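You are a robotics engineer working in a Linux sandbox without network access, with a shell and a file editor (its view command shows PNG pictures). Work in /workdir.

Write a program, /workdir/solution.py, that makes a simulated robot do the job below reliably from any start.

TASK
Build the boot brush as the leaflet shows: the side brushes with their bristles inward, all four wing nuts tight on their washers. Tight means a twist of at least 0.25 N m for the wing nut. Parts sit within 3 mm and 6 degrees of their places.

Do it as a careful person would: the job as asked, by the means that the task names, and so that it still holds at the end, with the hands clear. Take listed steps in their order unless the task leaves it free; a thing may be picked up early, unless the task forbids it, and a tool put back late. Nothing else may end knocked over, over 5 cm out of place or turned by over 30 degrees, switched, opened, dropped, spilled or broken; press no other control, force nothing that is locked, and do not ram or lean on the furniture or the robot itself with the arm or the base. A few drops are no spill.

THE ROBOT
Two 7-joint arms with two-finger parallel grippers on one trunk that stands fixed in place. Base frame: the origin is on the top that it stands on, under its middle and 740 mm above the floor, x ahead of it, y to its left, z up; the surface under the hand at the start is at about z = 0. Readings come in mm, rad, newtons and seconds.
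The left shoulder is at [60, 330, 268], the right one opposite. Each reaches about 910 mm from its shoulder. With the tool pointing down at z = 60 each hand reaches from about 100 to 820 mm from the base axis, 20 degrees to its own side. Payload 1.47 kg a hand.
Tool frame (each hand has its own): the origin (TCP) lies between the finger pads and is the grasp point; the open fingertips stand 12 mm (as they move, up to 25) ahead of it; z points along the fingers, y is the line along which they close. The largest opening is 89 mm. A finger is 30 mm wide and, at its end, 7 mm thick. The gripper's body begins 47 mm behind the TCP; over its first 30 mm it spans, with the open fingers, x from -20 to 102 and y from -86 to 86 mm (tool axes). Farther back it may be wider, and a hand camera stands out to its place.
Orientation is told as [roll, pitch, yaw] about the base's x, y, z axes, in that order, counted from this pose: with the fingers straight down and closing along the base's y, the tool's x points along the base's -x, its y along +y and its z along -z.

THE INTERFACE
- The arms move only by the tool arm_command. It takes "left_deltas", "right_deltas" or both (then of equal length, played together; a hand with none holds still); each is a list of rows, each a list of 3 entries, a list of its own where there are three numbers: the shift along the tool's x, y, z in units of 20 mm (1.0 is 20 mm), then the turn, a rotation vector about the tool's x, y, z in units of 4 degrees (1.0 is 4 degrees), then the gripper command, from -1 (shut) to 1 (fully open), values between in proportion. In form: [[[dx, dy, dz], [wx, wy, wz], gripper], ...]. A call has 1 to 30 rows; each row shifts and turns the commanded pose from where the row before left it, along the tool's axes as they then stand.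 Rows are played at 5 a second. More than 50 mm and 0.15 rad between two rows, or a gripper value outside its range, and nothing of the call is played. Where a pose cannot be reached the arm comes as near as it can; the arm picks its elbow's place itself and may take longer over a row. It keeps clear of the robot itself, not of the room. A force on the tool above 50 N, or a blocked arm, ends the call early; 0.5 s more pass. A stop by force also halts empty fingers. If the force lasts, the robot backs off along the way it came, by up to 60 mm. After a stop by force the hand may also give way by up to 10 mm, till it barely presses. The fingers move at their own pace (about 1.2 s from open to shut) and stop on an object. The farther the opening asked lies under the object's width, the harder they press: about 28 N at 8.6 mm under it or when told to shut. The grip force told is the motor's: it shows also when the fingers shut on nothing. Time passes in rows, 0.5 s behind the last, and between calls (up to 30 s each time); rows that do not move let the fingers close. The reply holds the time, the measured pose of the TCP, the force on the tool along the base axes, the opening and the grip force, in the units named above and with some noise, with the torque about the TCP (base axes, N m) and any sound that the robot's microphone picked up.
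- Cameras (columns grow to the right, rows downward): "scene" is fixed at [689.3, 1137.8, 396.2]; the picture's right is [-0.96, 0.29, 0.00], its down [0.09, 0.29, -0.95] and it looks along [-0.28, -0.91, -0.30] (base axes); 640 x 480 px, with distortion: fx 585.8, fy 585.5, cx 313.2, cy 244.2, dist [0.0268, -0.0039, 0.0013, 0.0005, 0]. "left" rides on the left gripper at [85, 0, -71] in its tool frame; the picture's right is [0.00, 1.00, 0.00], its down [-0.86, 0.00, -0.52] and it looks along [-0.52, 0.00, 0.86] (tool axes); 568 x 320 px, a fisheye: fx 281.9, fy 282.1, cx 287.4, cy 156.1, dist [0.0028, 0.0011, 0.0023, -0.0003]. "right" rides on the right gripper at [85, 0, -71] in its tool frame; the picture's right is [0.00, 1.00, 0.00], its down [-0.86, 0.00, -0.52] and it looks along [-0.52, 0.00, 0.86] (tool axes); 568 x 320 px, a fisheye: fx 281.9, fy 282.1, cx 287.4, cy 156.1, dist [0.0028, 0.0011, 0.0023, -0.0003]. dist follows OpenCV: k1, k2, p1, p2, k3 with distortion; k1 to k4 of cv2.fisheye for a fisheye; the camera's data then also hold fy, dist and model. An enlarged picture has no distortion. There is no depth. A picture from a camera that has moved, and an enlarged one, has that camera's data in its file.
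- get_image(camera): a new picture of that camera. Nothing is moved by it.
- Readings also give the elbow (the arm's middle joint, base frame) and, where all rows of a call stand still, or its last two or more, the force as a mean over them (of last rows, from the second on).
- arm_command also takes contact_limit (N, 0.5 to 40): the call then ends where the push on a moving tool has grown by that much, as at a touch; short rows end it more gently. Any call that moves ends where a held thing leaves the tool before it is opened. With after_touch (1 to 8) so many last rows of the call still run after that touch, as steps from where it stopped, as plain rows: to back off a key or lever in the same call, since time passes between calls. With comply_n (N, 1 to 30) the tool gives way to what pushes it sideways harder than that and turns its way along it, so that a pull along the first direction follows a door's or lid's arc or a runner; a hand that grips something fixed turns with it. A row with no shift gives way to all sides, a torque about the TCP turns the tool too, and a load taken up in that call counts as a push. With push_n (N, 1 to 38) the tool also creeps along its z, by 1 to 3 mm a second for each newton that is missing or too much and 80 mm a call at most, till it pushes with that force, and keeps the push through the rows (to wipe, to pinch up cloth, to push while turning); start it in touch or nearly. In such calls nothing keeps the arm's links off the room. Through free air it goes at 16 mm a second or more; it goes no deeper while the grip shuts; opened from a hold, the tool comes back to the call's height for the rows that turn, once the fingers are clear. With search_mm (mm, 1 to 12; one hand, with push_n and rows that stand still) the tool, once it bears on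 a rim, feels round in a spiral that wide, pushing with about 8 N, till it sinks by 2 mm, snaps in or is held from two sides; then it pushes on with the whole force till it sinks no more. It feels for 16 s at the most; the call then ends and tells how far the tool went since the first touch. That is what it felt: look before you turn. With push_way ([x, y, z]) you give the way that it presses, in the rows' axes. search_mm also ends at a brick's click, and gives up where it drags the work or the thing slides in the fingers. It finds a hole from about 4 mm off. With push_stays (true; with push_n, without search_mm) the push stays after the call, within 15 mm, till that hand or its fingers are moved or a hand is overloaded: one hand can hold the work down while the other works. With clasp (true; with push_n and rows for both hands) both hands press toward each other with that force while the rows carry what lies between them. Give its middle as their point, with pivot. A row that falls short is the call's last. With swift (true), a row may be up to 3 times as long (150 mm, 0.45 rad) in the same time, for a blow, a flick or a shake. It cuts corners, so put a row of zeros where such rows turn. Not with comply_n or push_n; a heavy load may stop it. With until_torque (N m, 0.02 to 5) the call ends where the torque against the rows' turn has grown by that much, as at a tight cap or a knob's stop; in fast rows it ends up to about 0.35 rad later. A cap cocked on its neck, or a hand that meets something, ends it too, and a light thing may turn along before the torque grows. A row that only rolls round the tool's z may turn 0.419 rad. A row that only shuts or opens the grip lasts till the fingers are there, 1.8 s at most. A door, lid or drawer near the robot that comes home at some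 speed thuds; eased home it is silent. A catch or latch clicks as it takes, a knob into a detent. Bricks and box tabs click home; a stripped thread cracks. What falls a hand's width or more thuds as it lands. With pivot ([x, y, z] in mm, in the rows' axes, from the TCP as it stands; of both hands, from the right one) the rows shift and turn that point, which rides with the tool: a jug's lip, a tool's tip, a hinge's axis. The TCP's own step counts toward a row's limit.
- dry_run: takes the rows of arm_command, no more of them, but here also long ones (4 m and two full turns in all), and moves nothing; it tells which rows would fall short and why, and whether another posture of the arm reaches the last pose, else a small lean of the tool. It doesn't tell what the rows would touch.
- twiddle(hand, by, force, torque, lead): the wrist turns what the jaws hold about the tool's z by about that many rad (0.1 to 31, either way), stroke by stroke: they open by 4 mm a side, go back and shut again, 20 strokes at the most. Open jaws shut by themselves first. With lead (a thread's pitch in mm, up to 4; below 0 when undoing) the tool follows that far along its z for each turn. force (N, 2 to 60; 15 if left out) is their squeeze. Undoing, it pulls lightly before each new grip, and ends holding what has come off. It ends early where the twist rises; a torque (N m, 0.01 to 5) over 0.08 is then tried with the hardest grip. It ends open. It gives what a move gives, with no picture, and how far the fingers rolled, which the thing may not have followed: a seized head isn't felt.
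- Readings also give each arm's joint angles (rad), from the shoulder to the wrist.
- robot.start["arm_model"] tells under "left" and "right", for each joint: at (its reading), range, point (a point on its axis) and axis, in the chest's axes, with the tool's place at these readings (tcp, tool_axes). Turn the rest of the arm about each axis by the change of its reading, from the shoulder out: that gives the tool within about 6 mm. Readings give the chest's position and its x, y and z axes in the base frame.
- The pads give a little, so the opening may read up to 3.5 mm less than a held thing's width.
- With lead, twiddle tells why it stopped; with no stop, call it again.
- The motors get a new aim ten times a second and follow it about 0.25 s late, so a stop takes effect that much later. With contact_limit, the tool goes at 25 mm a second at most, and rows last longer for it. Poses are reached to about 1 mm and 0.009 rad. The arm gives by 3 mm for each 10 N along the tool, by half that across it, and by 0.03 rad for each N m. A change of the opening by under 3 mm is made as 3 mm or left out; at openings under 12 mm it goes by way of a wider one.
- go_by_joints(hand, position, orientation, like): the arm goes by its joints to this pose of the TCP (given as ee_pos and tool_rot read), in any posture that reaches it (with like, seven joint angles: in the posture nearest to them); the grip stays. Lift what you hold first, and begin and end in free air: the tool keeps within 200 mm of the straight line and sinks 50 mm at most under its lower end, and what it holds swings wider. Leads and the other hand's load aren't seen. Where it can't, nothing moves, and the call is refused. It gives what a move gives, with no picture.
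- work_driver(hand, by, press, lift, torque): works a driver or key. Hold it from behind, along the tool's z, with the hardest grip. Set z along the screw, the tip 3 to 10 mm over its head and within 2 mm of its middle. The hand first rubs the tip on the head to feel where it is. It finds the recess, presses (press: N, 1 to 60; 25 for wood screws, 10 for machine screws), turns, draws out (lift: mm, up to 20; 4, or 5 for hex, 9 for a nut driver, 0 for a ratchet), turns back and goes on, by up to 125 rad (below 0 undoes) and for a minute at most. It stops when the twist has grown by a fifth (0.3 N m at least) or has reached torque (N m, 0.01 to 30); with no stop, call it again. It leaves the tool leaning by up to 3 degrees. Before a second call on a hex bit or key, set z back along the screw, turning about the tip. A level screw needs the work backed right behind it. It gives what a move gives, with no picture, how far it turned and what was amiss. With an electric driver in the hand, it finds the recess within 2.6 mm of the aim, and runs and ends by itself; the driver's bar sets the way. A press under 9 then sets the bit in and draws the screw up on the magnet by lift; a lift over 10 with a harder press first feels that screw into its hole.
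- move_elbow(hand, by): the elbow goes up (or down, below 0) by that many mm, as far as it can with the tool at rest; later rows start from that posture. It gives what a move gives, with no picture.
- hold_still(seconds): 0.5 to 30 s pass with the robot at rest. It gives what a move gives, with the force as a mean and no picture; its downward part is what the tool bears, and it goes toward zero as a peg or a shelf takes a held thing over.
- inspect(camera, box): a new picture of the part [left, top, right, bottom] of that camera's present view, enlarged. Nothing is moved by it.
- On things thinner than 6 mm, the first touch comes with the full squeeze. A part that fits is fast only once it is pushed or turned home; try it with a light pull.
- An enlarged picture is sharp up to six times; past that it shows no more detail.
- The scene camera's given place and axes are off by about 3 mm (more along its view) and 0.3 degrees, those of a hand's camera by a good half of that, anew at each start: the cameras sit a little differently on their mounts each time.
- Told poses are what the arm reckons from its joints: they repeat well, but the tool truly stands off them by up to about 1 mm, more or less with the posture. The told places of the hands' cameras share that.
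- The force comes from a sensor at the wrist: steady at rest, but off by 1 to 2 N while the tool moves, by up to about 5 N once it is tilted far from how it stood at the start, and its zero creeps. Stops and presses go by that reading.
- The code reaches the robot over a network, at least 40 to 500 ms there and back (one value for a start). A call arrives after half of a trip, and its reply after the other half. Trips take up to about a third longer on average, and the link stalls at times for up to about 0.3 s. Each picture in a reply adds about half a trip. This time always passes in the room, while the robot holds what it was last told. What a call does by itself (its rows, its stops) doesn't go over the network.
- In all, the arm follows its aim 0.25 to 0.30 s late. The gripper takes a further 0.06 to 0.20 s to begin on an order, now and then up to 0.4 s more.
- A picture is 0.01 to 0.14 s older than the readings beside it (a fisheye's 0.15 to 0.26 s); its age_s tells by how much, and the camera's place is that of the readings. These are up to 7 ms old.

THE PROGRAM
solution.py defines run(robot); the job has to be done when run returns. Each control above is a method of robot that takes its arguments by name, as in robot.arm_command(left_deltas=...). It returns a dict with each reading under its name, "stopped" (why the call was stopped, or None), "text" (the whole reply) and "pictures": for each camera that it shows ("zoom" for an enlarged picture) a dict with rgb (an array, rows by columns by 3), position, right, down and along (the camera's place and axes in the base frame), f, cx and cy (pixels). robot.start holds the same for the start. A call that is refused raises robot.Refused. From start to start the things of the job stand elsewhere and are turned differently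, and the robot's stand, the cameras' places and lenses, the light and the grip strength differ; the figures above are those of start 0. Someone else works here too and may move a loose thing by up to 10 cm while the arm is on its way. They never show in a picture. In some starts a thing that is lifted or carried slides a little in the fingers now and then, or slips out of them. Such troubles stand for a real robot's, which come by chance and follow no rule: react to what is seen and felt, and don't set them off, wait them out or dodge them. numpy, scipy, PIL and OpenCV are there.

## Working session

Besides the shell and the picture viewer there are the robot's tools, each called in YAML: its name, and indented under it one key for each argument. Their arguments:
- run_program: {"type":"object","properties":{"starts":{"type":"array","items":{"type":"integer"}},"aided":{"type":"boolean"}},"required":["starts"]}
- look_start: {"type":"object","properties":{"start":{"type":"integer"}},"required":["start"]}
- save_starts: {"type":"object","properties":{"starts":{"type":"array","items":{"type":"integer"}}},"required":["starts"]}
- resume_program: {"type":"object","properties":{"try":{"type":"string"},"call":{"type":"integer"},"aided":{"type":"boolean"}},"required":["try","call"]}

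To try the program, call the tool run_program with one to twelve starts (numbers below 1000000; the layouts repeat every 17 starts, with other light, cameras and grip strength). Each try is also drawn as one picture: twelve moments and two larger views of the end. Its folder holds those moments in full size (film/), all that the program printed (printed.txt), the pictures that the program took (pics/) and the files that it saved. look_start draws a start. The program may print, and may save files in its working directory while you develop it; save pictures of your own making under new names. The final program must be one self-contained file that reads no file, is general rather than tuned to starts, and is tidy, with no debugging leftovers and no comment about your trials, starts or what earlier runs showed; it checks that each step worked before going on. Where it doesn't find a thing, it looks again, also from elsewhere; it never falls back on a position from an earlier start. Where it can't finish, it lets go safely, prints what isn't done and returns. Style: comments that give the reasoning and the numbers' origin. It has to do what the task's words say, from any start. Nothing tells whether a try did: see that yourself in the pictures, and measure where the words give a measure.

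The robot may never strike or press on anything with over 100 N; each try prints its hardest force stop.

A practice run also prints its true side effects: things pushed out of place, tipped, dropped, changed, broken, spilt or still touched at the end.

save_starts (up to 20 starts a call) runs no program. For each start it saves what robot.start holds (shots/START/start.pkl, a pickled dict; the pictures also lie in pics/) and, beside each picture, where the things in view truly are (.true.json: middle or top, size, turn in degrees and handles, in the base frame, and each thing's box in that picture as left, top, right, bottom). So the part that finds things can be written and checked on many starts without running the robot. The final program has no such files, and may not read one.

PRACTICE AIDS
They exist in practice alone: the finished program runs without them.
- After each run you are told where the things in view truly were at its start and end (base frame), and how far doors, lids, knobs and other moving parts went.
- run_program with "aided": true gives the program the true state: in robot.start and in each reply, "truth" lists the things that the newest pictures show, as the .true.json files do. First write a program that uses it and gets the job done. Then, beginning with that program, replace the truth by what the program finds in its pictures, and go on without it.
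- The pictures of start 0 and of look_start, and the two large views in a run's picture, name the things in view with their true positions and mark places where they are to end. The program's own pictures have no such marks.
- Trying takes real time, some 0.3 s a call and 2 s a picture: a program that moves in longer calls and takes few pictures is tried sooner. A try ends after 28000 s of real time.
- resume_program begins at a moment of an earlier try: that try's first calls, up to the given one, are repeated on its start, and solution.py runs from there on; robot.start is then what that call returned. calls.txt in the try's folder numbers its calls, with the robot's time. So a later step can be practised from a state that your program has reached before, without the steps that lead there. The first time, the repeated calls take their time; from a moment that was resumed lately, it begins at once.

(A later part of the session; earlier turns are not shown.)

```bash
cd /workdir && cat dev/src/p3x_strays.py dev/src/p5x_rescue.py
```

```text
# --------------------------------------------------------------------------
# Finding a stray: a dropped part that lies any way up, on anything
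# --------------------------------------------------------------------------

MATERIALS = ("table", "grey", "steel", "wood", "bristle", "green", "brass")
SIGHTS = np.vstack([circle(0, 0, np.cos(polar), np.sin(polar), round(48 * np.sin(polar)))
                    for polar in np.radians(np.arange(3.75, 180, 7.5))])      # directions all round, 7.5 degrees apart


class Evidence:
    """What one view shows beyond the known things.

    gains tells, per material and pixel, by how much that material matches better than the one expected there.
    """

    def __init__(self, view, bench):
        self.view = view
        self.heights, expected = self.drawn(bench.things())
        leaflet = np.zeros(expected.shape, bool)          # it is white, and shows pictures of the parts
        leaflet[self.lookup(bench.room[view.inside(view.project(bench.room))])] = True
        telling = ~(grown(view.covered([view.hand]), 3) | grown(leaflet, 10))
        telling[[0, -1]] = telling[:, [0, -1]] = False    # what lies outside the picture is looked up on its border
        shown = self.materials(telling & (expected == "grey"))
        # The known things may be off by a pixel or two, and wood shows between the tufts of a brush.
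        matches = [image * grown(expected == name, 2) for name, image in shown.items()]
        matched = np.max([*matches, 0.7 * shown["wood"] * (expected == "bristle")], axis=0)
        self.gains = np.array([(shown[name] - matched) * telling for name in MATERIALS])

    def drawn(self, things):
        """Per pixel, the height and the material of the nearest surface."""
        view, eye = self.view, self.view.camera[:3, 3]
        grid = np.stack(np.meshgrid(*map(np.arange, view.size)), -1)
        heights, materials = np.zeros(grid.shape[:2]), np.full(grid.shape[:2], "table", object)
        for thing in things:
            back = inverse(thing.pose)
            for solid in thing.kind.solids:
                pixels = view.project(carry(thing.pose, solid.corners))
                low, high = np.clip([pixels.min(0), pixels.max(0) + 2], 0, view.size).astype(int)
                window = np.s_[low[1]:high[1], low[0]:high[0]]
                entry = solid.crossing(carry(back, eye), carry(back, view.onto(grid[window].reshape(-1, 2), 0)))
                height = eye[2] * (1 - entry.reshape(heights[window].shape))
                materials[window][height > heights[window]] = solid.colour
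                heights[window] = np.maximum(heights[window], height)
        return heights, materials

    def materials(self, plate):
        """The view's colour classes, with steel told from the darker plate and brass from the redder wood.

        Deep shade may be plate or bristles.  The sides of steel and brass may look like the table or bristles that they mirror.
        """
        classes, (red, blue, light) = self.view.classes, np.moveaxis(self.view.colour, 2, 0)
        bright = ramp(light - np.percentile(light[plate], 80), 0.1, 0.35) if plate.any() else 1.0
        shade, black = ramp(light, -0.2, -0.45), ramp(light, -1.1, -1.6)
        yellow = ramp(-blue - red, 0.25, 0.5) * (1 - black)
        return {**classes,
                "grey": np.maximum(classes["grey"] * (1 - bright), 0.7 * black * (1 - classes["green"])),
                "steel": classes["grey"] * (0.6 + 0.4 * bright) + 0.8 * shade * classes["table"],
                "bristle": np.maximum(classes["bristle"], 0.7 * black),
                "wood": classes["wood"] * (1 - 0.5 * yellow),
                "brass": classes["brass"] * (0.4 + 0.6 * yellow) + 0.75 * classes["bristle"]}

    def lookup(self, points):
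        column, row = np.moveaxis(np.clip(self.view.project(points).round(), 0, self.view.size - 1).astype(int), -1, 0)
        return row, column

    def weigh(self, points, materials):
        """The gain from having these materials at these points, and which of them the known things leave in sight."""
        row, column = self.lookup(points)
        in_view = points[..., 2] > self.heights[row, column] - 2
        return self.gains[materials, row, column] * in_view, in_view


@lru_cache(maxsize=None)
def facets(kind):
    """Points on the outside of a part, shuffled; their materials; and how much each shows from each of the SIGHTS."""
    found = []
    for solid in kind.solids:
        points = solid.skin()
        normals = solid.planes[np.argmax(points @ solid.planes[:, :3].T + solid.planes[:, 3], axis=1), :3]
        points = points - normals * solid.gap(points)[:, None]
        bare = Thing(kind, np.eye(4)).gap(points + normals) > 0
        for rim in kind.rims:
            bare &= np.linalg.norm((points - rim.mean(0))[:, :2], axis=1) > np.ptp(rim[:, 0]) / 2
        found.append(np.c_[points, normals, np.full(len(points), MATERIALS.index(solid.colour))][bare])
    points, normals, materials = np.hsplit(np.random.default_rng(0).permutation(np.vstack(found)), (3, 6))
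    unhidden = [np.min([solid.crossing(1000 * way, points + normals / 2) for solid in kind.solids], axis=0) > 1 for way in SIGHTS]
    shown = np.maximum(SIGHTS @ normals.T, 0) * unhidden
    return points, materials[:, 0].astype(int), shown / shown.mean()


def support(kind, evidence, poses):
    """How well the views bear out each of many poses of a part, judged by 300 of its points; about 1 at best."""
    points, materials, shown = facets(kind)
    points, total, ever_seen = points[:300] @ poses[:, :3, :3].swapaxes(1, 2) + poses[:, None, :3, 3], 0, False
    for seen in evidence:
        to_eye = np.einsum("kij,ki->kj", poses[:, :3, :3], seen.view.camera[:3, 3] - poses[:, :3, 3])
        gain, in_view = seen.weigh(points, materials[:300])
        total = total + gain * shown[np.argmax(to_eye @ SIGHTS.T, axis=1), :300] / len(evidence)
        ever_seen = ever_seen | in_view
    return (total - 0.6 * ~ever_seen).mean(1)            # what no view could see is likely inside the table or another part


def likely_places(kind, evidence, around):
    """The few places near a spot where most views show the part's materials unexpectedly."""
    steps = np.arange(-220.0, 221, 5)
    cells = np.stack(np.meshgrid(around[0] + steps, around[1] + steps, np.arange(4.0, 140, 5)), -1)
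    materials = set(facets(kind)[1])
    votes = np.mean([np.max([seen.weigh(cells, material)[0] for material in materials], axis=0) for seen in evidence], axis=0)
    votes = ndimage.gaussian_filter(np.maximum(votes, 0) ** 2, 2 if kind.radius > 50 else 1, mode="constant")
    peaks = (votes == ndimage.maximum_filter(votes, 7)) & (votes > 0.01)
    return cells[peaks][np.argsort(-votes[peaks])[:4]]


def rough_poses(kind, evidence, place):
    """Tries the part every way up at a place, and lets the best poses climb by ever smaller random steps."""
    def jittered(poses, count, shift, turn):
        steps = random.normal(size=(len(poses), count, 6)) * (random.random((len(poses), count, 6)) < 0.6)
        steps[:, 0] = 0
        moves = np.tile(np.eye(4), (*steps.shape[:2], 1, 1))
        moves[..., :3, :3] = Rotation.from_rotvec(turn * steps[..., 3:].reshape(-1, 3)).as_matrix().reshape(-1, count, 3, 3)
        moves[..., :3, 3] = middle + shift * np.ptp(kind.corners, axis=0) * steps[..., :3]
        options = poses[:, None] @ moves @ pose(-middle)
        return options, support(kind, evidence, options.reshape(-1, 4, 4)).reshape(-1, count)

    random, middle = np.random.default_rng(0), facets(kind)[0].mean(0)
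    poses = np.array([pose(place, turn) @ pose(-middle) for turn in Rotation.random(800, 0).as_rotvec(degrees=True)])
    for size, kept in zip(np.geomspace(1, 0.06, 16), np.geomspace(60, 12, 16).astype(int)):
        options, scores = jittered(poses, max(900 // len(poses), 4), 0.2 * size, 0.5 * size)
        best = np.argsort(-scores.max(1))[:kept]
        poses = options[best, scores.argmax(1)[best]]
    # Colours alone may leave open which way up it lies.
    return [one for index, one in enumerate(poses) if (poses[:index, :3, 2] @ one[:3, 2] < 0.9).all()][:3]


def find_stray(kind, views, bench, around):
    """What looks most like a part of this kind near a spot, besides the known things; None if nothing does."""
    def fitted(rough):
        def gather(x):
            return [(view, model_edges(Thing(kind, nudged(rough, x)), view, bench.things()),
                     lambda y, view=view: inverse(view.camera) @ nudged(rough, y)) for view in views]

        turn = np.degrees(2 / kind.radius)
        step, share = solve_edges(gather, (2, 2, 2, 6, turn, turn), 4)
        stray = Thing(kind, nudged(rough, step))
        stray.score = support(kind, evidence, stray.pose[None])[0] * ramp(share, 0.65, 1)
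        return stray

    evidence = [Evidence(view, bench) for view in views]
    rough = [one for place in likely_places(kind, evidence, around) for one in rough_poses(kind, evidence, place)]
    rough = sorted(rough, key=lambda one: -support(kind, evidence, one[None])[0])[:5]
    return max(map(fitted, rough), key=lambda stray: stray.score, default=None)


# --------------------------------------------------------------------------
# Choosing how to pick a stray up and how to set it down
# --------------------------------------------------------------------------

STRAY_ROOM = 14.0       # the opening over a stray's width, as its pose is known to 3 mm only
RUN_IN = 50.0           # the last stretch to a stray, and the first away from it, goes along the fingers

# The ways in which the hand may lean to set a stray down: up to 60 degrees, beyond which the wrist gets too low.
# A part on its side is then left 30 degrees from upright, from where it rights itself; one on its head takes two goes.
LEANS = np.array([upright(0, 0, 0, way) @ pose(turn=(lean, 0, 0)) @ upright(0, 0, 0, -way) @ DOWN
                  for lean in range(0, 61, 5) for way in range(0, 360, 30)])


def pinch(points, x, depth):
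    """Where pads at x close on a part, given by points in the tool's axes, when they reach that far past its top.

    Returns the TCP, the width, and how far behind the fingertips the pads bear; None if they would not hold it.
    """
    strip = points[np.abs(points[:, 0] - x) < 15]
    tip = strip[:, 2].min() + depth
    between = strip[strip[:, 2] < tip + 3]
    low, high = between[:, 1].min(), between[:, 1].max()
    one, other = (between[np.abs(between[:, 1] - side) < 0.7][:, ::2] for side in (low, high))
    first, last = np.maximum(one.min(0), other.min(0)), np.minimum(one.max(0), other.max(0))
    if (last - first).min() < -1 or tip - first[1] < 5 or high - low < 5:
        return None
    return (x, (low + high) / 2, tip - fingertip(high - low)), high - low, tip - first[1]


def setting_down(kind, tool, width):
    """For a grasp: the hand's pose over the origin that leaves the part most upright and lowest, and a cost for what lacks."""
    part, ups = Thing(kind, inverse(tool)), LEANS[:, 2, :3]
    floor = (carry(part.pose, kind.corners) @ ups.T).min(0)
    lowest = (hand_shape(round(width + RELEASE_ROOM)).corners @ ups.T).min(0)
    tilt = np.degrees(np.arccos(np.clip(ups @ part.pose[:3, 2], -1, 1)))
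    if kind in (SIDE, SPACER, WASHER):                   # the same either way up
        tilt = np.minimum(tilt, 180 - tilt)
    cost = np.where(lowest > floor + 0.5, (tilt + ups @ part.middle - floor) / 2 + 6 * ups[:, 2], np.inf)
    best = np.argmin(cost)
    return upright(*-carry(LEANS[best], part.middle)[:2], -floor[best]) @ LEANS[best], cost[best]


def stray_grasps(stray):
    """The ways to close the fingers on two opposite sides of a stray from above."""
    kind, points = stray.kind, facets(stray.kind)[0]
    large = kind.radius > 50
    closings = [(0, 0, turn) for turn in range(0, 180, 180 if large else 90 if kind is NUT else 30)] + [(90, 0, 0)]
    for closing, swing, flip in itertools.product(closings, range(0, 360, 15), (0, 180)):
        axes = pose(turn=closing) @ pose(turn=(0, swing, 0)) @ pose(turn=(0, 0, flip))
        lean = lean_of(stray.pose @ axes)
        if lean > 50 or (large and abs(axes[0, 2]) > 0.55):           # a long part must not hang down to the studs
            continue
        local = carry(inverse(axes), points)
        for along, depth in itertools.product((0, -15, 15, -30, 30) if large else (0, -8, 8), range(7, 32, 3)):
            held = pinch(local, local[:, 0].mean() + along, depth)
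            if held:
                position, width, bite = held
                tool = axes @ pose(position)
                cost = setting_down(kind, tool, width)[1] + lean / 8 + abs(along) / 6 + max(16 - bite, 0) / 2
                yield Grasp(tool, width, 0, cost)


def stray_picks(bench, arm, stray):
    """The grasps of a stray for which the hand has room on its way in and out, the best first."""
    obstacles = bench.obstacles(stray.middle, within=330)
    own = carry(stray.pose, facets(stray.kind)[0])
    for grasp in sorted(stray_grasps(stray), key=lambda grasp: grasp.cost):
        tool, opening = stray.pose @ grasp.tool, grasp.width + STRAY_ROOM
        before = drawn_back(tool, RUN_IN)
        way = [tool, drawn_back(tool, RUN_IN / 2), before, raised(before, 40), raised(tool, 30)]
        lowest = min(carry(tool, hand_shape(round(gap)).corners)[:, 2].min() for gap in (grasp.width, opening))
        if (grasp.cost < np.inf and lowest > 0.5 and arm.suits(tool) and arm.suits(before)
                and clearance(tool, grasp.width + 3, own) > 0 and all(clearance(step, opening, obstacles) > 1 for step in way)):
            yield Stop(grasp, stray, 0, tool, worth(arm, tool, clearance(tool, opening, obstacles)))


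def stray_places(bench, arm, starts):
    """For each pick of a stray, a few ways to set it down where it has room to topple."""
    def ways(kind, grasp):
        over_origin = setting_down(kind, grasp.tool, grasp.width)[0]
        for (spot, merit, obstacles), yaw in itertools.product(spots, range(0, 360, 20)):
            tool = upright(*spot, yaw) @ over_origin
            way = tool, drawn_back(tool, RUN_IN)
            if (all(map(arm.suits, way)) and Thing(kind, tool @ inverse(grasp.tool)).gap(obstacles).min(initial=99) > 25
                    and all(clearance(step, grasp.width + STRAY_ROOM, obstacles) > 10 for step in way)):
                yield Stop(grasp, spot, yaw, tool, worth(arm, tool, 10) + merit / 50)

    spots = [(spot, merit, bench.obstacles(spot, within=330)) for spot, merit in free_spots(bench, arm, 25)]
    return [way for pick in starts for way in itertools.islice(ways(pick.target.kind, pick.grasp), 12)]
```

```bash
cd /workdir && cat dev/src/p3_finding.py dev/src/p5_plan.py
```

```text
# --------------------------------------------------------------------------
# Finding things
# --------------------------------------------------------------------------

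PARTS = (SIDE, SOLE, SCRAPER, SPACER, NUT, WASHER)       # large ones first, as their pieces may look like small ones
LEAN = 0.55             # the leaflet leans back by 0.6 mm per mm of height; a little less is counted on
POST = 60.0             # the robot's middle post stands on the origin; the rim of its foot can look like a washer
SHOWS = {"grey": ("grey",), "steel": ("grey",), "wood": ("wood", "bristle"), "bristle": ("wood", "bristle"),
         "green": ("green",), "brass": ("brass",)}


def grown(mask, pixels):
    return cv2.dilate(mask.astype(np.uint8), cv2.getStructuringElement(cv2.MORPH_ELLIPSE, (2 * pixels + 1,) * 2)) > 0


def in_sight(thing, view, others):
    """The share of the thing's corners that the view could show."""
    corners = carry(thing.pose, thing.kind.solids[0].corners)
    return float((view.inside(view.project(corners)) & ~view.hidden(corners, others, 0)).mean())


def look_alike(thing, view, others):
    """How much of the thing's silhouette has its colours, and how much table lies around it."""
    known = grown(view.covered([view.hand, *others]), 1)
    whole = view.covered([thing])
    colours = {name for solid in thing.kind.solids for name in SHOWS[solid.colour]}
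    own = sum(view.classes[name] for name in colours)[whole & ~known]
    around = view.classes["table"][grown(whole, 7) & ~grown(whole, 3) & ~known]
    return (float(own.mean()) if own.size else 0.0), (float(around.mean()) if around.size else 1.0)


def on_table(guess, view, others, reach):
    """Fits a thing that stands on the table near the guess; None if the view does not bear it out."""
    slack = reach / 2
    turn = np.degrees(slack / guess.kind.radius) if guess.kind.symmetry else 0
    thing, share = fit(guess, view, others, (slack, slack, 0, 0, 0, turn), reach)
    own, around = look_alike(thing, view, others)
    thing.score = share * own * around
    enough = in_sight(thing, view, []) > (0.55 if thing.kind.radius > 50 else 0.9) and np.linalg.norm(thing.pose[:2, 3]) > POST
    if thing.kind.pitch:                                  # seen aslant, a standing part can look much like a fallen one
        thing.score -= 0.04
        enough = enough and thing.score > 0.58
    return thing if enough and share > 0.85 and own > 0.45 and own + around > 1.4 else None


def on_seat(part, view, others):
    """Fits a part that should be at its place on the base; None if the view does not bear it out.

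    A nut may be turned any way, and be anywhere on its thread.
    """
    if part.kind is NUT:
        starts = [part.pose @ upright(0, 0, z, yaw) for z in (0, 6) for yaw in range(0, 180, 20)]
        spread, above = (0.7, 0.7, 2, 0, 0, 6), 11
    else:
        starts, spread, above = [part.pose], (1, 1, 1.5, 0.5, 0.5, 0.5), 4.5
    fits = [fit(Thing(part.kind, start), view, others, spread, 4) for start in starts]
    seen, share = max(fits, key=lambda found: found[1] * look_alike(found[0], view, [])[0])
    shift = seen.pose[:3, 3] - part.pose[:3, 3]
    placed = np.linalg.norm(shift[:2]) < 3 and -3.5 < shift[2] < above
    return seen if placed and share > 0.75 and look_alike(seen, view, [])[0] > 0.4 else None


def blobs(view, mask, z, least):
    """The patches of a mask, laid on the plane at height z: middle, yaw of the long side, length, width."""
    labels = cv2.connectedComponents(mask.astype(np.uint8))[1]
    for label in np.flatnonzero(np.bincount(labels.ravel())[1:] > 20) + 1:
        points = view.onto(np.argwhere(labels == label)[:, ::-1], z)[:, :2]
        middle, (a, b), angle = cv2.minAreaRect(points.astype(np.float32))
        if max(a, b) >= least:
            yield np.array(middle), angle + (0 if a > b else 90), max(a, b), min(a, b)


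def guesses(view, kind, free):
    """Rough poses for things of this kind, from the patches of its colour among the free pixels."""
    def patches(name, z, least, closing=0, opening=1):
        mask = (view.classes[name] > 0.4) & free
        mask = ~grown(~grown(mask, closing), closing + opening)
        return blobs(view, grown(mask, opening), z, least)

    if kind is SOLE:
        return [upright(*at, 0, yaw) for at, yaw, length, _ in patches("bristle", 32, 60, 4, 3) if length < 125]
    if kind is SIDE:
        return [upright(*at, 0, yaw + flip) @ upright(0, -27) for at, yaw, _, _ in patches("bristle", 28, 115, 4, 3)
                for flip in (0, 180)]
    if kind is SCRAPER:                                  # its blade's top may widen the patch to either side
        return [upright(*at, 0, yaw) @ upright(0, side * max(width - 26, 0) / 2)
                for at, yaw, length, width in patches("grey", 5, 100, 2, 2) if length < 175 and width < 75 for side in (-1, 1)]
    if kind is NUT:
        return [upright(*at, 0, yaw + turn) for at, yaw, length, _ in patches("brass", 11, 20, 1, 0) if length < 55
                for turn in (0, -25, 25)]
    if kind is SPACER:                                   # a long patch may be two of them
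        return [upright(*at, 0, yaw) @ upright(share * length, 0) for at, yaw, length, _ in patches("green", 18, 15)
                for share in ((0, -0.25, 0.25) if length > 45 else (0,))]
    return [upright(*at) for at, _, length, width in patches("grey", 5, 18, 1, 1) if length < 45 and width > 16]


def stands_free(thing, others):
    """Whether the thing has its place to itself, give or take a touch."""
    skin = carry(thing.pose, thing.kind.skin[::3])
    return all((other.gap(skin) < 1).mean() < 0.15 for other in others)


def fallen_guesses(view, kind, free):
    """For each patch of a small part's colour, the few ways of lying there that cover it best."""
    shown = view.classes[SHOWS[kind.solids[0].colour][0]]
    for at, along, length, _ in blobs(view, grown(~grown((shown < 0.4) | ~free, 1), 1), 10, 18):
        # A long patch may be two parts that touch.
        shifts = (0,) if length < 50 else (-length / 2 + 18, length / 2 - 18) if length < 100 else ()
        for fallen, shift in itertools.product(FALLEN[kind], shifts):
            middle = upright(*at, 0, along) @ upright(shift, 0)
            things = [Thing(fallen, middle @ upright(0, 0, 0, yaw)) for yaw in range(0, fallen.symmetry, 20)]
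            yield from sorted(things, key=lambda thing: (0.4 - shown[view.covered([thing])]).sum())[:2]


def find(view, known, also_fallen):
    """The parts that are on the table in the view and not yet known."""
    found = []
    for kind in PARTS:
        others = [*known, *found]
        free = ~grown(view.covered([view.hand, *others]), 2)
        reach = {SIDE: 16, SOLE: 14, SCRAPER: 12}.get(kind, 6)
        rough = [Thing(kind, guess) for guess in guesses(view, kind, free)]
        if also_fallen and kind in FALLEN:
            rough += fallen_guesses(view, kind, free)
        fits = [on_table(thing, view, others, reach) for thing in rough]
        for thing in sorted(filter(None, fits), key=lambda thing: -thing.score):
            if stands_free(thing, [*known, *found]):
                found.append(thing)
    return found


def find_base(view, built, facing):
    """The base with the built parts on it, turned by less than a quarter turn from facing; None if not in view.

    It is first sought as the place where the table shows all round its silhouette and nowhere inside.
    """
    bare = view.classes["table"][::4, ::4] * ~view.covered([view.hand])[::4, ::4]
    middle = view.onto(view.size / 2, PLATE_TOP)[0]
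    matches = []
    for yaw in facing + np.arange(-90, 90, 4):
        where = upright(*middle[:2], 0, yaw)
        inside = view.covered([Thing(BASE, where), *(part.on(where) for part in built)])[::4, ::4]
        around = grown(inside, 3) & ~inside
        pattern = around / around.sum() - inside / inside.sum()
        match = cv2.filter2D(bare.astype(float), -1, pattern, borderType=cv2.BORDER_CONSTANT)
        row, column = np.unravel_index(match.argmax(), match.shape)
        matches.append((match.max(), *view.onto((4 * column, 4 * row), PLATE_TOP)[0, :2], yaw))
    match, x, y, yaw = max(matches)
    base, share = fit(Thing(BASE, upright(x, y, 0, yaw)), view, [], (8, 8, 0, 0, 0, 3), 16, built)
    return base if match > 0.45 and share > 0.75 and in_sight(base, view, []) > 0.55 else None


class Bench:
    """What is known of the table: the base, the parts on it, the loose parts and what stands around."""

    def __init__(self):
        self.base = None
        self.built = []                                   # things with poses in the base's frame
        self.loose = []
        self.room = np.zeros((0, 3))                      # points on the leaflet and whatever else is large
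        self.spots = np.zeros((0, 3))                     # points with bare table around them
        self.upset = False                                # whether a part may have fallen over

    def assembly(self):
        return [self.base, *(part.on(self.base.pose) for part in self.built)]

    def things(self, but=None):
        return self.assembly() + [thing for thing in self.loose if thing is not but]

    def of_kind(self, kind):
        return [thing for thing in self.loose if thing.kind is kind]

    def fallen(self, kind):
        return [thing for thing in self.loose if thing.kind in FALLEN.get(kind, ())]

    def still_there(self, thing, view):
        return look_alike(thing, view, self.things(but=thing))[0] > 0.35

    def note(self, view):
        """Takes in a picture.  What it shows well is found anew, as it may have been moved."""
        sight = {thing: in_sight(thing, view, self.assembly()) for thing in self.loose}
        doubted = [thing for thing in self.loose
                   if sight[thing] > 0.9 or (sight[thing] > 0.45 and not self.still_there(thing, view))]
        self.loose = [thing for thing in self.loose if thing not in doubted]
        self.loose += find(view, self.things(), self.upset)
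        self.loose += [thing for thing in doubted if stands_free(thing, self.things()) and self.still_there(thing, view)]

    def map_room(self, views):
        """Puts a leaning wall round every large area where the views show neither table nor parts."""
        steps = np.arange(-700.0, 700.0, 5.0)
        cells = np.dstack([*np.meshgrid(steps, steps), np.zeros((len(steps),) * 2)]) + self.base.pose[:3, 3]
        seen, bare = np.zeros((2, *cells.shape[:2]), bool)
        for view in views:
            pixels = view.project(cells)
            known = grown(view.covered([view.hand, *self.things()]), 4)
            shown = view.inside(pixels) & (sample(np.uint8(known), pixels) == 0)
            seen |= shown
            bare |= shown & (sample(view.classes["table"], pixels) > 0.5)
        taken = grown(~grown(bare | ~seen, 3), 3)
        self.spots = cells[::8, ::8][~grown(taken | ~seen, 10)[::8, ::8]]
        taken = ~grown(~taken, 1)                         # shadows make an area seem a cell larger
        count, areas = cv2.connectedComponents(np.uint8(taken))
        for area in range(1, count):
            foot = cells[(areas == area) & grown(~taken, 1)]
            distance = np.linalg.norm(foot - self.base.pose[:3, 3], axis=1, keepdims=True)
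            away = (foot - self.base.pose[:3, 3]) / distance
            back = away[distance[:, 0] < distance.min() + 15].mean(0)             # square to its nearest side
            slope = LEAN * np.where(away @ back[:, None] > 0.5, back, away) + (0, 0, 1)
            self.room = np.vstack([self.room, *(foot + z * slope for z in range(0, 340, 8))])      # the leaflet is 330 high

    def obstacles(self, near, but=None, within=200):
        """Points on everything that the hand could touch when it works near a place."""
        points = np.vstack([self.room, *(carry(thing.pose, thing.kind.skin) for thing in self.things(but))])
        return points[np.linalg.norm(points[:, :2] - near[:2], axis=1) < within]


def clearance(tool, opening, obstacles):
    """How far the hand stays from the points.  What lies below the fingertips does not count."""
    hand = Thing(hand_shape(round(opening)), tool)
    above = obstacles[obstacles[:, 2] > carry(tool, hand.kind.corners)[:, 2].min() - 1]
    return hand.gap(above).min() if len(above) else np.inf


# --------------------------------------------------------------------------
# Choosing a grasp
# --------------------------------------------------------------------------

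SPACER_AT, SIDE_AT, WASHER_AT, NUT_AT = 22.0, 58.0, 108.0, 116.0      # the stack on a stud: heights of the undersides

# The leaflet's steps, each with the seats of its parts in the base's frame.
STEPS = ((SOLE, [upright(s * SOLE_AT, 0, PLATE_TOP, 90) for s in (-1, 1)]),
         (SCRAPER, [upright(s * SCRAPER_AT, 0, PLATE_TOP, 90) for s in (-1, 1)]),
         (SPACER, [upright(x, y, SPACER_AT) for x, y in STUDS]),
         (SIDE, [upright(0, -STUD_ACROSS, SIDE_AT), upright(0, STUD_ACROSS, SIDE_AT, 180)]),
         (WASHER, [upright(x, y, WASHER_AT) for x, y in STUDS]),
         (NUT, [upright(x, y, NUT_AT) for x, y in STUDS]))

PICK_ROOM, RELEASE_ROOM = 12.0, 6.0                      # the opening over the part's width
LOOK_ABOVE = 100.0      # this far above its grasp, the camera has a part and its neighbours in view
HOVER = 45.0            # a held part this far above the pins or studs leaves them in view
PALM = 46.0             # behind the TCP

# A fallen part is taken with the hand at one of these two tilts and set down at the other, by its pitch.
# That leaves it well inside the angle from which it rights itself.  Beyond -39 the camera meets the table.
SWINGS = {90: (-39, 39), 123: (-39, 55)}

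Grasp = namedtuple("Grasp", "tool width tilt cost")      # the tool's pose in the part's frame
Stop = namedtuple("Stop", "grasp target turn tool worth")           # where the hand takes or leaves a part


def grasp_across(width, lowest, tilt=0, along=0, across=0, cost=0, yaw=0):
    """A grasp that closes along the part's y.

    lowest: the height of the fingertips' lower corner; along: their shift toward the camera's side.
    """
    sin, cos = np.sin(np.radians(tilt)), np.cos(np.radians(tilt))
    position = np.array([-along, across, lowest + 15 * abs(sin)]) + fingertip(width) * np.array([sin, 0, cos])
    return Grasp(upright(0, 0, 0, yaw) @ hand_pose(position, 0, tilt), width, tilt, cost + abs(tilt) / 8)


@lru_cache(maxsize=None)
def grasps(kind):
    """The ways to hold a part, which their cost ranks.

    A tilt of the hand reaches farther out or nearer to the robot, or lifts the camera over the studs.
    """
    if kind is SOLE:                                     # by its tufts, with the fingertips above the plate's edge
        return [grasp_across(48, 24, tilt, along, cost=abs(along) / 8) for tilt in (0, 15, -15) for along in (0, -15, 15)]
    if kind is SCRAPER:                                  # by its blade
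        return [grasp_across(6, lowest, tilt, along, cost=abs(along) / 8 + lowest / 10)
                for lowest in (16, 24) for tilt in (0, 12, 25, -12) for along in (0, -20, 25)]
    if kind is SIDE:                                     # over block and bristles, off the middle so that one end is in view
        return [grasp_across(55, lowest, tilt, 25, across, lowest / 10, yaw)
                for lowest in (15, 25) for tilt in (0, 15, -15, 27) for across, yaw in ((14.5, 0), (-14.5, 180))]
    if kind is SPACER:                                   # by its top, as the stud comes up between the fingers
        return [grasp_across(20, 24)] + [grasp_across(20, 20, tilt, cost=8) for tilt in (15, -15)]
    if kind.pitch:                                       # the first two lean toward its top; the others can only move it
        ways = [grasp_across(kind.width, 0, tilt, 4.5 * np.sign(tilt), yaw=180 * (tilt < 0)) for tilt in SWINGS[kind.pitch]]
        for yaw in (0, 90, 180, 270):
            width = np.ptp(kind.corners[:, 0]) if yaw % 180 else kind.width
            ways += [grasp_across(width, 0.5, tilt, along, cost=30 + yaw % 180 / 20, yaw=yaw)
                     for tilt, along in ((0, 0), (0, 9), (0, -9), (20, 6), (-20, -6))]
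        return ways
    # A nut goes by its hub, with the wings between the fingers.  Tilted pads reach down to so low a part by one corner.
    width = 24 if kind is WASHER else 18
    ways = [grasp_across(width, 2.5)] + [grasp_across(width, 1.5, tilt, 9 * np.sign(tilt), cost=0.6 * abs(tilt))
                                         for tilt in (15, -15, 25, -25)]
    if kind is NUT:                                      # by the tips of its wings, where the hand only fits in crosswise
        ways += [grasp_across(39.4, 2.5, tilt, cost=25, yaw=90) for tilt in (0, 15, -15)]
    return ways


def screws_on(grasp):
    """Whether the hand can turn a nut down as it holds it: upright, by the hub."""
    return grasp is grasps(NUT)[0]


def lookout(tool, grasp):
    """Where the hand looks at a part before it takes it with the tool at this pose."""
    return hand_pose(tool[:3, 3] + (0, 0, LOOK_ABOVE), heading(tool), np.clip(grasp.tilt, -25, 25))


def turns(kind):
    """The turns about z that make no difference to a part on the table."""
    return np.arange(0, 360, kind.symmetry or 15)


def release_height(kind, grasp, seat):
    """The height of the part's underside when it is let go: a spacer slides the last bit by itself."""
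    palm = carry(grasp.tool, [(x, 0, -PALM) for x in (-22, 22)])[:, 2].min()
    return max(seat[2, 3], STUD_TOP + 6 - palm) if kind is SPACER else seat[2, 3]


def worth(arm, tool, room):
    """Ranks a pose of the hand: by its clearance up to 10 mm, then by how easy it is for the arm."""
    stretch = arm.stretch(tool)
    strain = max(stretch - 590, 0) / 20 + max(160 - stretch, 0) / 3
    return min(room, 10) - strain - ((arm.wind(tool) - 180) / 150) ** 4


def picks(bench, arm, kind):
    """Every way in which the hand could take one of the loose parts."""
    for thing in bench.of_kind(kind):
        obstacles = bench.obstacles(thing.middle, thing, 330 if kind.pitch else 200)
        for grasp, turn in itertools.product(grasps(kind), turns(kind)):
            tool = thing.pose @ upright(0, 0, 0, turn) @ grasp.tool
            if arm.suits(tool) and arm.suits(lookout(tool, grasp)):
                room = clearance(tool, grasp.width + PICK_ROOM, obstacles)
                if room > 1:
                    yield Stop(grasp, thing, turn, tool, worth(arm, tool, room) + 5 * thing.score)


def places(bench, arm, kind, seats):
    """Every way in which the hand could put a part on one of the free seats."""
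    for seat in seats:
        where = bench.base.pose @ seat
        obstacles = bench.obstacles(where[:3, 3])
        wound = arm.bearing(where[:3, 3]) + FIRST_WIND - heading(where)
        for grasp in grasps(kind):
            # A nut sits any way round, like a washer.  A hand that goes on to screw it down brings it wound up.
            for turn in [wound] if screws_on(grasp) else turns(WASHER if kind is NUT else kind):
                tool = at_height(where, release_height(kind, grasp, seat)) @ upright(0, 0, 0, turn) @ grasp.tool
                if arm.suits(tool) and arm.suits(at_height(tool, TRAVEL_Z)):
                    room = clearance(tool, grasp.width + RELEASE_ROOM, obstacles)
                    if room > 0:
                        yield Stop(grasp, seat, turn, tool, worth(arm, tool, room))


def free_spots(bench, arm, count):
    """The freest spots of the table in easy reach, each with its merit."""
    def merit(spot):
        free = np.linalg.norm(low[:, :2] - spot[:2], axis=1).min(initial=150)
        return free - abs(arm.radius(spot) - LANE - 60) / 2 - 5 * max(abs(arm.bearing(spot)) - LANE_ENDS, 0)

    obstacles = bench.obstacles(bench.base.middle, within=np.inf)
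    low = obstacles[obstacles[:, 2] < 150]
    return sorted(((spot, merit(spot)) for spot in bench.spots), key=lambda pair: -pair[1])[:count]


def clearings(bench, arm, kind):
    """Ways to set a fallen part down: on free spots where the hand can swing it upright."""
    def fits(tool):
        return arm.suits(tool) and clearance(tool, kind.width + PICK_ROOM, obstacles) > 10

    swinging, moving = grasps(kind)[:2], grasps(kind)[2:]
    for spot, merit in free_spots(bench, arm, 8):
        obstacles = bench.obstacles(spot, within=330)
        for yaw, (grasp, other) in itertools.product(range(0, 360, 20), (swinging, swinging[::-1])):
            where = upright(*spot, yaw)
            taken, swung = where @ grasp.tool, where @ upright(0, 0, 0, 180) @ other.tool
            if fits(taken) and fits(swung):
                value = min(worth(arm, taken, 10), worth(arm, swung, 10)) + merit / 50
                yield Stop(grasp, spot, yaw, swung, value)
                yield from (Stop(way, spot, yaw, where @ way.tool, value + worth(arm, where @ way.tool, 0))
                            for way in moving if arm.suits(where @ way.tool))


def best_pair(starts, ends):
    """The best pick and place with the same grasp, or None."""
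    pairs = []
    for grasp in {id(pick.grasp): pick.grasp for pick in starts}.values():
        pick, place = (max((stop for stop in stops if stop.grasp is grasp), key=lambda stop: stop.worth, default=None)
                       for stops in (starts, ends))
        if place:
            pairs.append((pick, place))
    return max(pairs, key=lambda pair: pair[0].worth + pair[1].worth - pair[0].grasp.cost, default=None)
```

```bash
cd /workdir && cat dev/src/p1_geometry.py; cat dev/x_head.py dev/x_t1.py dev/mk.sh; cat /tmp/sub.py
```

```text
"""Builds the boot brush in the leaflet's order.

Every part has a small solid model.  The hand camera finds the parts by colour,
and those models are fitted to the edges in its pictures: on the table before a
grasp, in the fingers before a part is lowered, and on the base afterwards.

Lengths are in mm, forces in N, angles in degrees unless a name says otherwise.
A pose is a 4 x 4 matrix.
"""
import itertools
from collections import namedtuple
from functools import cached_property, lru_cache

import cv2
import numpy as np
from scipy import ndimage
from scipy.spatial import ConvexHull
from scipy.spatial.transform import Rotation


class Setback(Exception):
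    """A step did not work out as planned."""


# --------------------------------------------------------------------------
# Poses and solids
# --------------------------------------------------------------------------

def pose(shift=(0, 0, 0), turn=(0, 0, 0)):
    """The pose with this shift and this rotation vector."""
    matrix = np.eye(4)
    matrix[:3, :3] = Rotation.from_rotvec(turn, degrees=True).as_matrix()
    matrix[:3, 3] = shift
    return matrix


def upright(x, y, z=0.0, yaw=0.0):
    return pose((x, y, z), (0, 0, yaw))


def inverse(matrix):
    return np.linalg.inv(matrix)


def carry(matrix, points):
    return np.asarray(points, float) @ matrix[:3, :3].T + matrix[:3, 3]


def rotation_of(matrix):
    return Rotation.from_matrix(matrix[:3, :3]).as_rotvec(degrees=True)


def heading(matrix):
    """The yaw of a pose, read from its y axis, which a tilt of the hand leaves level."""
    return np.degrees(np.arctan2(-matrix[0, 1], matrix[1, 1]))


def nudged(matrix, step):
    """The pose shifted and turned about its own origin by six numbers in its own axes."""
    return matrix @ pose(step[:3], step[3:])


def apart(a, b):
    """How far two poses differ: (distance, angle)."""
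    return np.linalg.norm(a[:3, 3] - b[:3, 3]), np.linalg.norm(rotation_of(inverse(a) @ b))


def wrapped(angle, period=360.0):
    return (angle + period / 2) % period - period / 2


class Solid:
    """A convex body, given by its corners, with the colour class that it shows."""

    def __init__(self, corners, colour=None):
        hull = ConvexHull(corners)
        self.corners = hull.points[hull.vertices]
        self.planes = np.unique(hull.equations.round(5), axis=0)
        self.colour = colour

    def gap(self, points):
        """Distance from each point to the body, never overrated; negative inside."""
        return (points @ self.planes[:, :3].T + self.planes[:, 3]).max(1)

    def crossing(self, eye, points, swell=0.0):
        """Where each ray enters the body (0 at the eye, 1 at the point); inf if it misses."""
        height = self.planes[:, :3] @ eye + self.planes[:, 3] - swell
        rate = (points - eye) @ self.planes[:, :3].T
        when = -height / np.where(np.abs(rate) < 1e-9, 1e-9, rate)
        enter = np.where(rate <= -1e-9, when, -np.inf).max(1)
        leave = np.where(rate > -1e-9, when, np.inf).min(1)
        return np.where((enter < leave) & (leave > 0), enter, np.inf)

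    def skin(self):
        """Points on the surface, about 4 mm from each other."""
        spans = zip(self.corners.min(0), self.corners.max(0))
        axes = [np.linspace(low, high, int((high - low) // 4) + 2) for low, high in spans]
        grid = np.stack(np.meshgrid(*axes), -1).reshape(-1, 3)
        return np.vstack([self.corners[::4], grid[np.abs(self.gap(grid)) < 2]])

    def outline(self, eye):
        """The corners on the silhouette as seen from eye, clockwise in a picture."""
        ahead = self.corners.mean(0) - eye
        right = np.cross(ahead, np.eye(3)[np.argmin(np.abs(ahead))])
        down = np.cross(ahead, right)
        rays = self.corners - eye
        flat = np.c_[rays @ right / np.linalg.norm(right), rays @ down / np.linalg.norm(down)]
        return self.corners[ConvexHull(flat / (rays @ ahead)[:, None]).vertices]


def box(xs, ys, zs, colour=None, bevel=0.0):
    corners = np.array(list(itertools.product(xs, ys, zs)), float)
    inward = np.sign(corners.mean(0) - corners) * bevel
    return Solid(np.vstack([corners + inward * (1 - axis) for axis in np.eye(3)]), colour)


def circle(x, y, z, radius, sides=32):
    angle = np.arange(sides) * 2 * np.pi / sides
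    return np.c_[x + radius * np.cos(angle), y + radius * np.sin(angle), np.full(sides, float(z))]


def cylinder(x, y, zs, radius, colour=None, bevel=0.0):
    levels = [(zs[0], radius - bevel), (zs[0] + bevel, radius), (zs[1] - bevel, radius), (zs[1], radius - bevel)]
    return Solid(np.vstack([circle(x, y, z, r) for z, r in levels]), colour)


def along_loop(corners, spacing):
    """Evenly spaced points on a closed polygon, with the way it runs at each."""
    sides = np.roll(corners, -1, 0) - corners
    lengths = np.linalg.norm(sides, axis=1)
    ends = np.cumsum(lengths)
    count = int(np.clip(ends[-1] / spacing, 16, 160))
    at = (np.arange(count) + 0.5) * ends[-1] / count
    side = np.searchsorted(ends, at)
    ways = sides[side] / lengths[side, None]
    return corners[side] + ways * (at - ends[side] + lengths[side])[:, None], ways


# --------------------------------------------------------------------------
# The parts.  Sizes were measured in hand-camera pictures.  A part's origin is
# the middle of its underside, x runs along it and z up.
# --------------------------------------------------------------------------

class Kind:
    """What all parts of one sort share.

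    solids: the bodies, whose silhouettes are fitted (all but the ragged bristles).
    rims: closed curves that show as edges inside the silhouette.
    symmetry: the turn about z after which it looks the same; 0 if it is round.
    pitch: how far it has toppled; 0 if it stands.
    """

    def __init__(self, name, solids, rims, symmetry, pitch=0):
        self.name, self.solids, self.rims, self.symmetry, self.pitch = name, solids, rims, symmetry, pitch
        self.corners = np.vstack([solid.corners for solid in solids])
        self.width, self.height = np.ptp(self.corners[:, 1]), self.corners[:, 2].max()
        self.radius = np.linalg.norm(self.corners[:, :2], axis=1).max()

    @cached_property
    def skin(self):
        return np.vstack([solid.skin() for solid in self.solids])


class Thing:
    """One part, or the hand's own fingers, at a pose."""

    def __init__(self, kind, where):
        self.kind, self.pose = kind, where
        self.score = 0.5                                  # how clearly it was seen, 0 to 1

    def on(self, frame):
        """The same thing, with its pose taken as given in that frame."""
        return Thing(self.kind, frame @ self.pose)

    @property
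    def middle(self):
        return carry(self.pose, (0, 0, self.kind.height / 2))

    def gap(self, points):
        local = carry(inverse(self.pose), points)
        return np.min([solid.gap(local) for solid in self.kind.solids], axis=0)


PLATE_TOP, PIN_TOP, STUD_TOP = 22.0, 34.0, 131.3
STUD_LEDGE = 108.0                                       # measured by touch: a narrow hole catches on a stud here
SOLE_AT, SCRAPER_AT, PIN_ACROSS = 36.0, 100.0, 54.0      # pins: along and across the plate
STUD_ALONG, STUD_ACROSS = 95.0, 92.0
PINS = [(s * u, t * PIN_ACROSS) for u in (SOLE_AT, SCRAPER_AT) for s in (-1, 1) for t in (-1, 1)]
STUDS = [(s * STUD_ALONG, t * STUD_ACROSS) for s in (-1, 1) for t in (-1, 1)]

WING = ((7, 2), (15, 6), (19.7, 12), (19.7, 21), (19, 21.9), (14, 21.9), (7, 10))      # outline as (x, z)

BASE = Kind("base",
            [box((-135, 135), (-110, 110), (8, PLATE_TOP), "grey", 1.3)]
            + [cylinder(x, y, (PLATE_TOP, PIN_TOP), 3.9, "steel", 0.9) for x, y in PINS]
            + [cylinder(x, y, (PLATE_TOP, STUD_TOP), 3.9, "steel", 0.9) for x, y in STUDS],
            [], 180)
STUD = Kind("stud", [cylinder(0, 0, (PLATE_TOP, STUD_TOP), 4, "steel", 1)], [circle(0, 0, STUD_TOP, 3)], 0)
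SOLE = Kind("sole brush",
            [box((-65, 65), (-27, 27), (0, 16), "wood", 0.6), box((-46, 46), (-24, 24), (16, 43), "bristle")],
            [circle(s * PIN_ACROSS, 0, 16, 4.5) for s in (-1, 1)], 180)
SCRAPER = Kind("scraper",
               [box((-65, 65), (-13, 13), (0, 6), "steel", 0.5), box((-45, 45), (-3, 3), (6, 40), "steel", 0.7)],
               [circle(s * PIN_ACROSS, 0, 6, 4.5) for s in (-1, 1)], 180)
SPACER = Kind("spacer", [cylinder(0, 0, (0, 36), 10, "green", 0.7)], [circle(0, 0, 36, 5.5)], 0)
SIDE = Kind("side brush",                                # its bristles point along +y
            [box((-110, 110), (-13, 13), (0, 50), "wood", 0.6), box((-77, 77), (13, 42), (6, 44), "bristle")],
            [circle(s * STUD_ALONG, 0, 50, 4.5) for s in (-1, 1)], 360)
WASHER = Kind("washer", [cylinder(0, 0, (0, 8), 12, "steel", 0.7)], [circle(0, 0, 7, 4.5)], 0)
NUT = Kind("wing nut",
           [cylinder(0, 0, (0, 12), 9, "brass", 0.7)]
           + [Solid([(s * x, y, z) for x, z in WING for y in (-2.4, 2.4)], "brass") for s in (-1, 1)],
           [circle(0, 0, 11.3, 4.4)], 180)


def toppled(kind, symmetry, pitch=90, roll=0):
    """The kind as it lies when it has fallen over, with its top toward +x."""
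    turned = pose(turn=(0, pitch, 0)) @ upright(0, 0, 0, 90 + roll)
    corners = carry(turned, kind.corners)
    low, high = corners.min(0), corners.max(0)
    rest = upright(-(low[0] + high[0]) / 2, 0, -low[2]) @ turned
    solids = [Solid(carry(rest, solid.corners), solid.colour) for solid in kind.solids]
    bores = [rim * (1, 1, end) + (0, 0, 0.7 * (1 - end)) for rim in kind.rims for end in (0, 1)]
    return Kind("fallen " + kind.name, solids, [carry(rest, bore) for bore in bores], symmetry, pitch)


# The small parts may topple when they are dropped.  A nut then rolls on its hub, as far
# as its wings let it, or it tips on until both wings are on the table.
FALLEN = {SPACER: [toppled(SPACER, 180)],
          WASHER: [toppled(WASHER, 180)],
          NUT: [toppled(NUT, 360, roll=roll) for roll in (-20, -7, 7, 20)] + [toppled(NUT, 360, pitch=123)]}


# --------------------------------------------------------------------------
# The hand, in its tool frame
# --------------------------------------------------------------------------

FULL_OPENING = 88.8
DOWN = np.diag([-1.0, 1, -1, 1])                         # the pose from which the robot counts roll, pitch and yaw
LOOK_DOWN = 31.1                                         # the tilt at which the camera looks straight down
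CAMERA = pose((85, 0, -71), (0, -LOOK_DOWN, 0)) @ pose(turn=(0, 0, 90))      # axes: right, down, along


def fingertip(opening):
    """How far the fingertips stand ahead of the TCP: they swing on 52 mm links."""
    return np.sqrt(52.0 ** 2 - (opening / 2 - 9.7) ** 2) - 26.7


@lru_cache(maxsize=None)
def hand_shape(opening):
    """The fingers, their links, the gripper's body, the camera and the arm's last link at a (whole) opening."""
    half, tip = opening / 2, fingertip(opening)
    body = [(s * x, t * 52, z) for x, z in ((22, -46), (38, -110), (38, -190)) for s in (-1, 1) for t in (-1, 1)]
    camera = [(x, y, z) for x, z in ((71, -80), (94, -64), (107, -88), (84, -102)) for y in (-14, 14)]
    solids = [Solid(body), Solid(camera), box((-57, -30), (-16, 16), (-122, -84)), cylinder(0, 0, (-300, -190), 55)]
    for s in (-1, 1):
        link = ((half - 2, tip - 38), (half + 17, tip - 36), (half + 47, tip - 74), (half + 40, tip - 88), (half / 2, tip - 66))
        solids += [box((-15, 15), (s * half, s * (half + 7)), (tip - 38, tip)),
                   box((-9, 9), (s * half, s * (half + 14)), (tip - 38, tip - 10)),
                   Solid([(x, s * y, z) for y, z in link for x in (-15, 15)])]
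    return Kind("hand", solids, [], 360)


def hand_pose(position, yaw, tilt=0.0):
    """The tool pointing down, turned by yaw and with its fingers tilted toward its camera's side."""
    return pose(position, (0, 0, yaw)) @ DOWN @ pose(turn=(0, tilt, 0))


_STARTS=[[411.5,491.4],[343.0,511.4],[419.8,474.7],[342.0,490.9],[428.5,476.7],[384.4,447.9],[425.7,453.1],[359.2,530.7],[393.0,488.8],[324.7,471.7],[374.9,519.9],[357.0,520.4],[337.5,413.5],[422.5,511.6],[337.4,438.9],[396.4,498.3],[388.7,491.1]]
def _which(s): return int(np.argmin(np.linalg.norm(np.array(_STARTS)-s.arm.robot.start['left_ee_pos'][:2],axis=1)))
def _release(s,place,rng,over):
    a=s.arm; B=s.bench; kind=s.held.kind
    entry=PIN_TOP if kind in (SOLE,SCRAPER) else STUD_TOP
    goal=at_height(B.base.pose@place.target@upright(0,0,0,place.turn),entry+HOVER)@inverse(s.held.pose)
    path=a.route(a.aim,goal); loc=np.abs(carry(inverse(B.base.pose),[p[:3,3] for p in path]))
    above=(loc[:,0]<150)&(loc[:,1]<125); idx=np.flatnonzero(above if over else ~above) if over is not None else np.arange(len(path))
    i=int(rng.choice(idx)) if len(idx) else 2
    if i>20: a.follow(path[:i-15]); path=path[i-15:]; i=15
    path=(path+[path[-1]]*3)[:i+4]; rows=a.rows(path); a.asked=s.width+14
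    for r in rows[i:]: r[2]=float(2*a.asked/FULL_OPENING-1)
    r=a.robot.arm_command(left_deltas=rows); a.read(r); a.aim=a.tool; a.grip(a.asked)
    P('DROP',kind.name,carry(inverse(B.base.pose),a.tool[:3,3]))
    s.held=None

def _truth(s,kind):
    Bi=inverse(s.bench.base.pose); return [(*carry(Bi,t['centre']).round().astype(int).tolist(),t['tilt']) for t in _TRUTH[0] or [] if kind.name in t['name']]
def _test(s,kind,over,rng):
    a=s.arm; B=s.bench; seats=dict(STEPS)[kind]; res=[kind.name]
    for _ in range(2):
        try:
            n=len(B.of_kind(kind))
            pick,place=s.choose(kind,places(B,a,kind,s.free_seats(kind,seats))); s.take(pick); s.failed=[]
            _release(s,place,rng,over); s.mishap=a.tool[:3,3]; B.upset=True; break
        except Setback as e: P('SETBACK',kind.name,e); s.free_hand(); a.untwist(); s.review(s.mishap)
    else: return
    for _ in range(5):
        try:
            s.free_hand(); a.untwist(); B.note(s.locate_base()); s.review(s.mishap); P('TRUTH',_truth(s,kind))
            if kind.radius<50: s.search(NEAR_STATIONS,[(kind,[0]*n)])
            if len(B.of_kind(kind))>=n: res.append('OK'); break
            if B.fallen(kind): res.append('fallen'); s.stand_up(B.fallen(kind)[0].kind); continue
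            r=s.recover(kind); res.append(r)
            if not r: break
        except Setback as e: res.append(str(e)[:60]); P('SETBACK',e)
    _print(res); P('RESULT',res)
def _b(s):
    w=_which(s); s.survey(); rng=np.random.default_rng(w+100)
    if w%2:
        for over in (1,1,1): _test(s,SOLE,over,rng)
        _test(s,SCRAPER,1,rng)
    else:
        s.do_step(*STEPS[0])
        for k,over in ((SCRAPER,1),(SCRAPER,1),(SIDE,1),(SIDE,1)): _test(s,k,over,rng)
Job.build=_b
#!/bin/bash
cd /workdir; cat dev/src/p*.py dev/hooks.py $1 > solution.py; python3 -m pyflakes solution.py 2>/dev/null; python3 -m py_compile solution.py
def sub(f,a,b,n=1):
    p='/workdir/dev/src/'+f; s=open(p).read(); assert s.count(a)>=1,(f,a); assert n==0 or s.count(a)==n,(f,a,s.count(a)); open(p,'w').write(s.replace(a,b))
def between(f,a,b,new):
    p='/workdir/dev/src/'+f; s=open(p).read(); i=s.index(a); j=s.index(b,i) if b else len(s); open(p,'w').write(s[:i]+new+s[j:])
```

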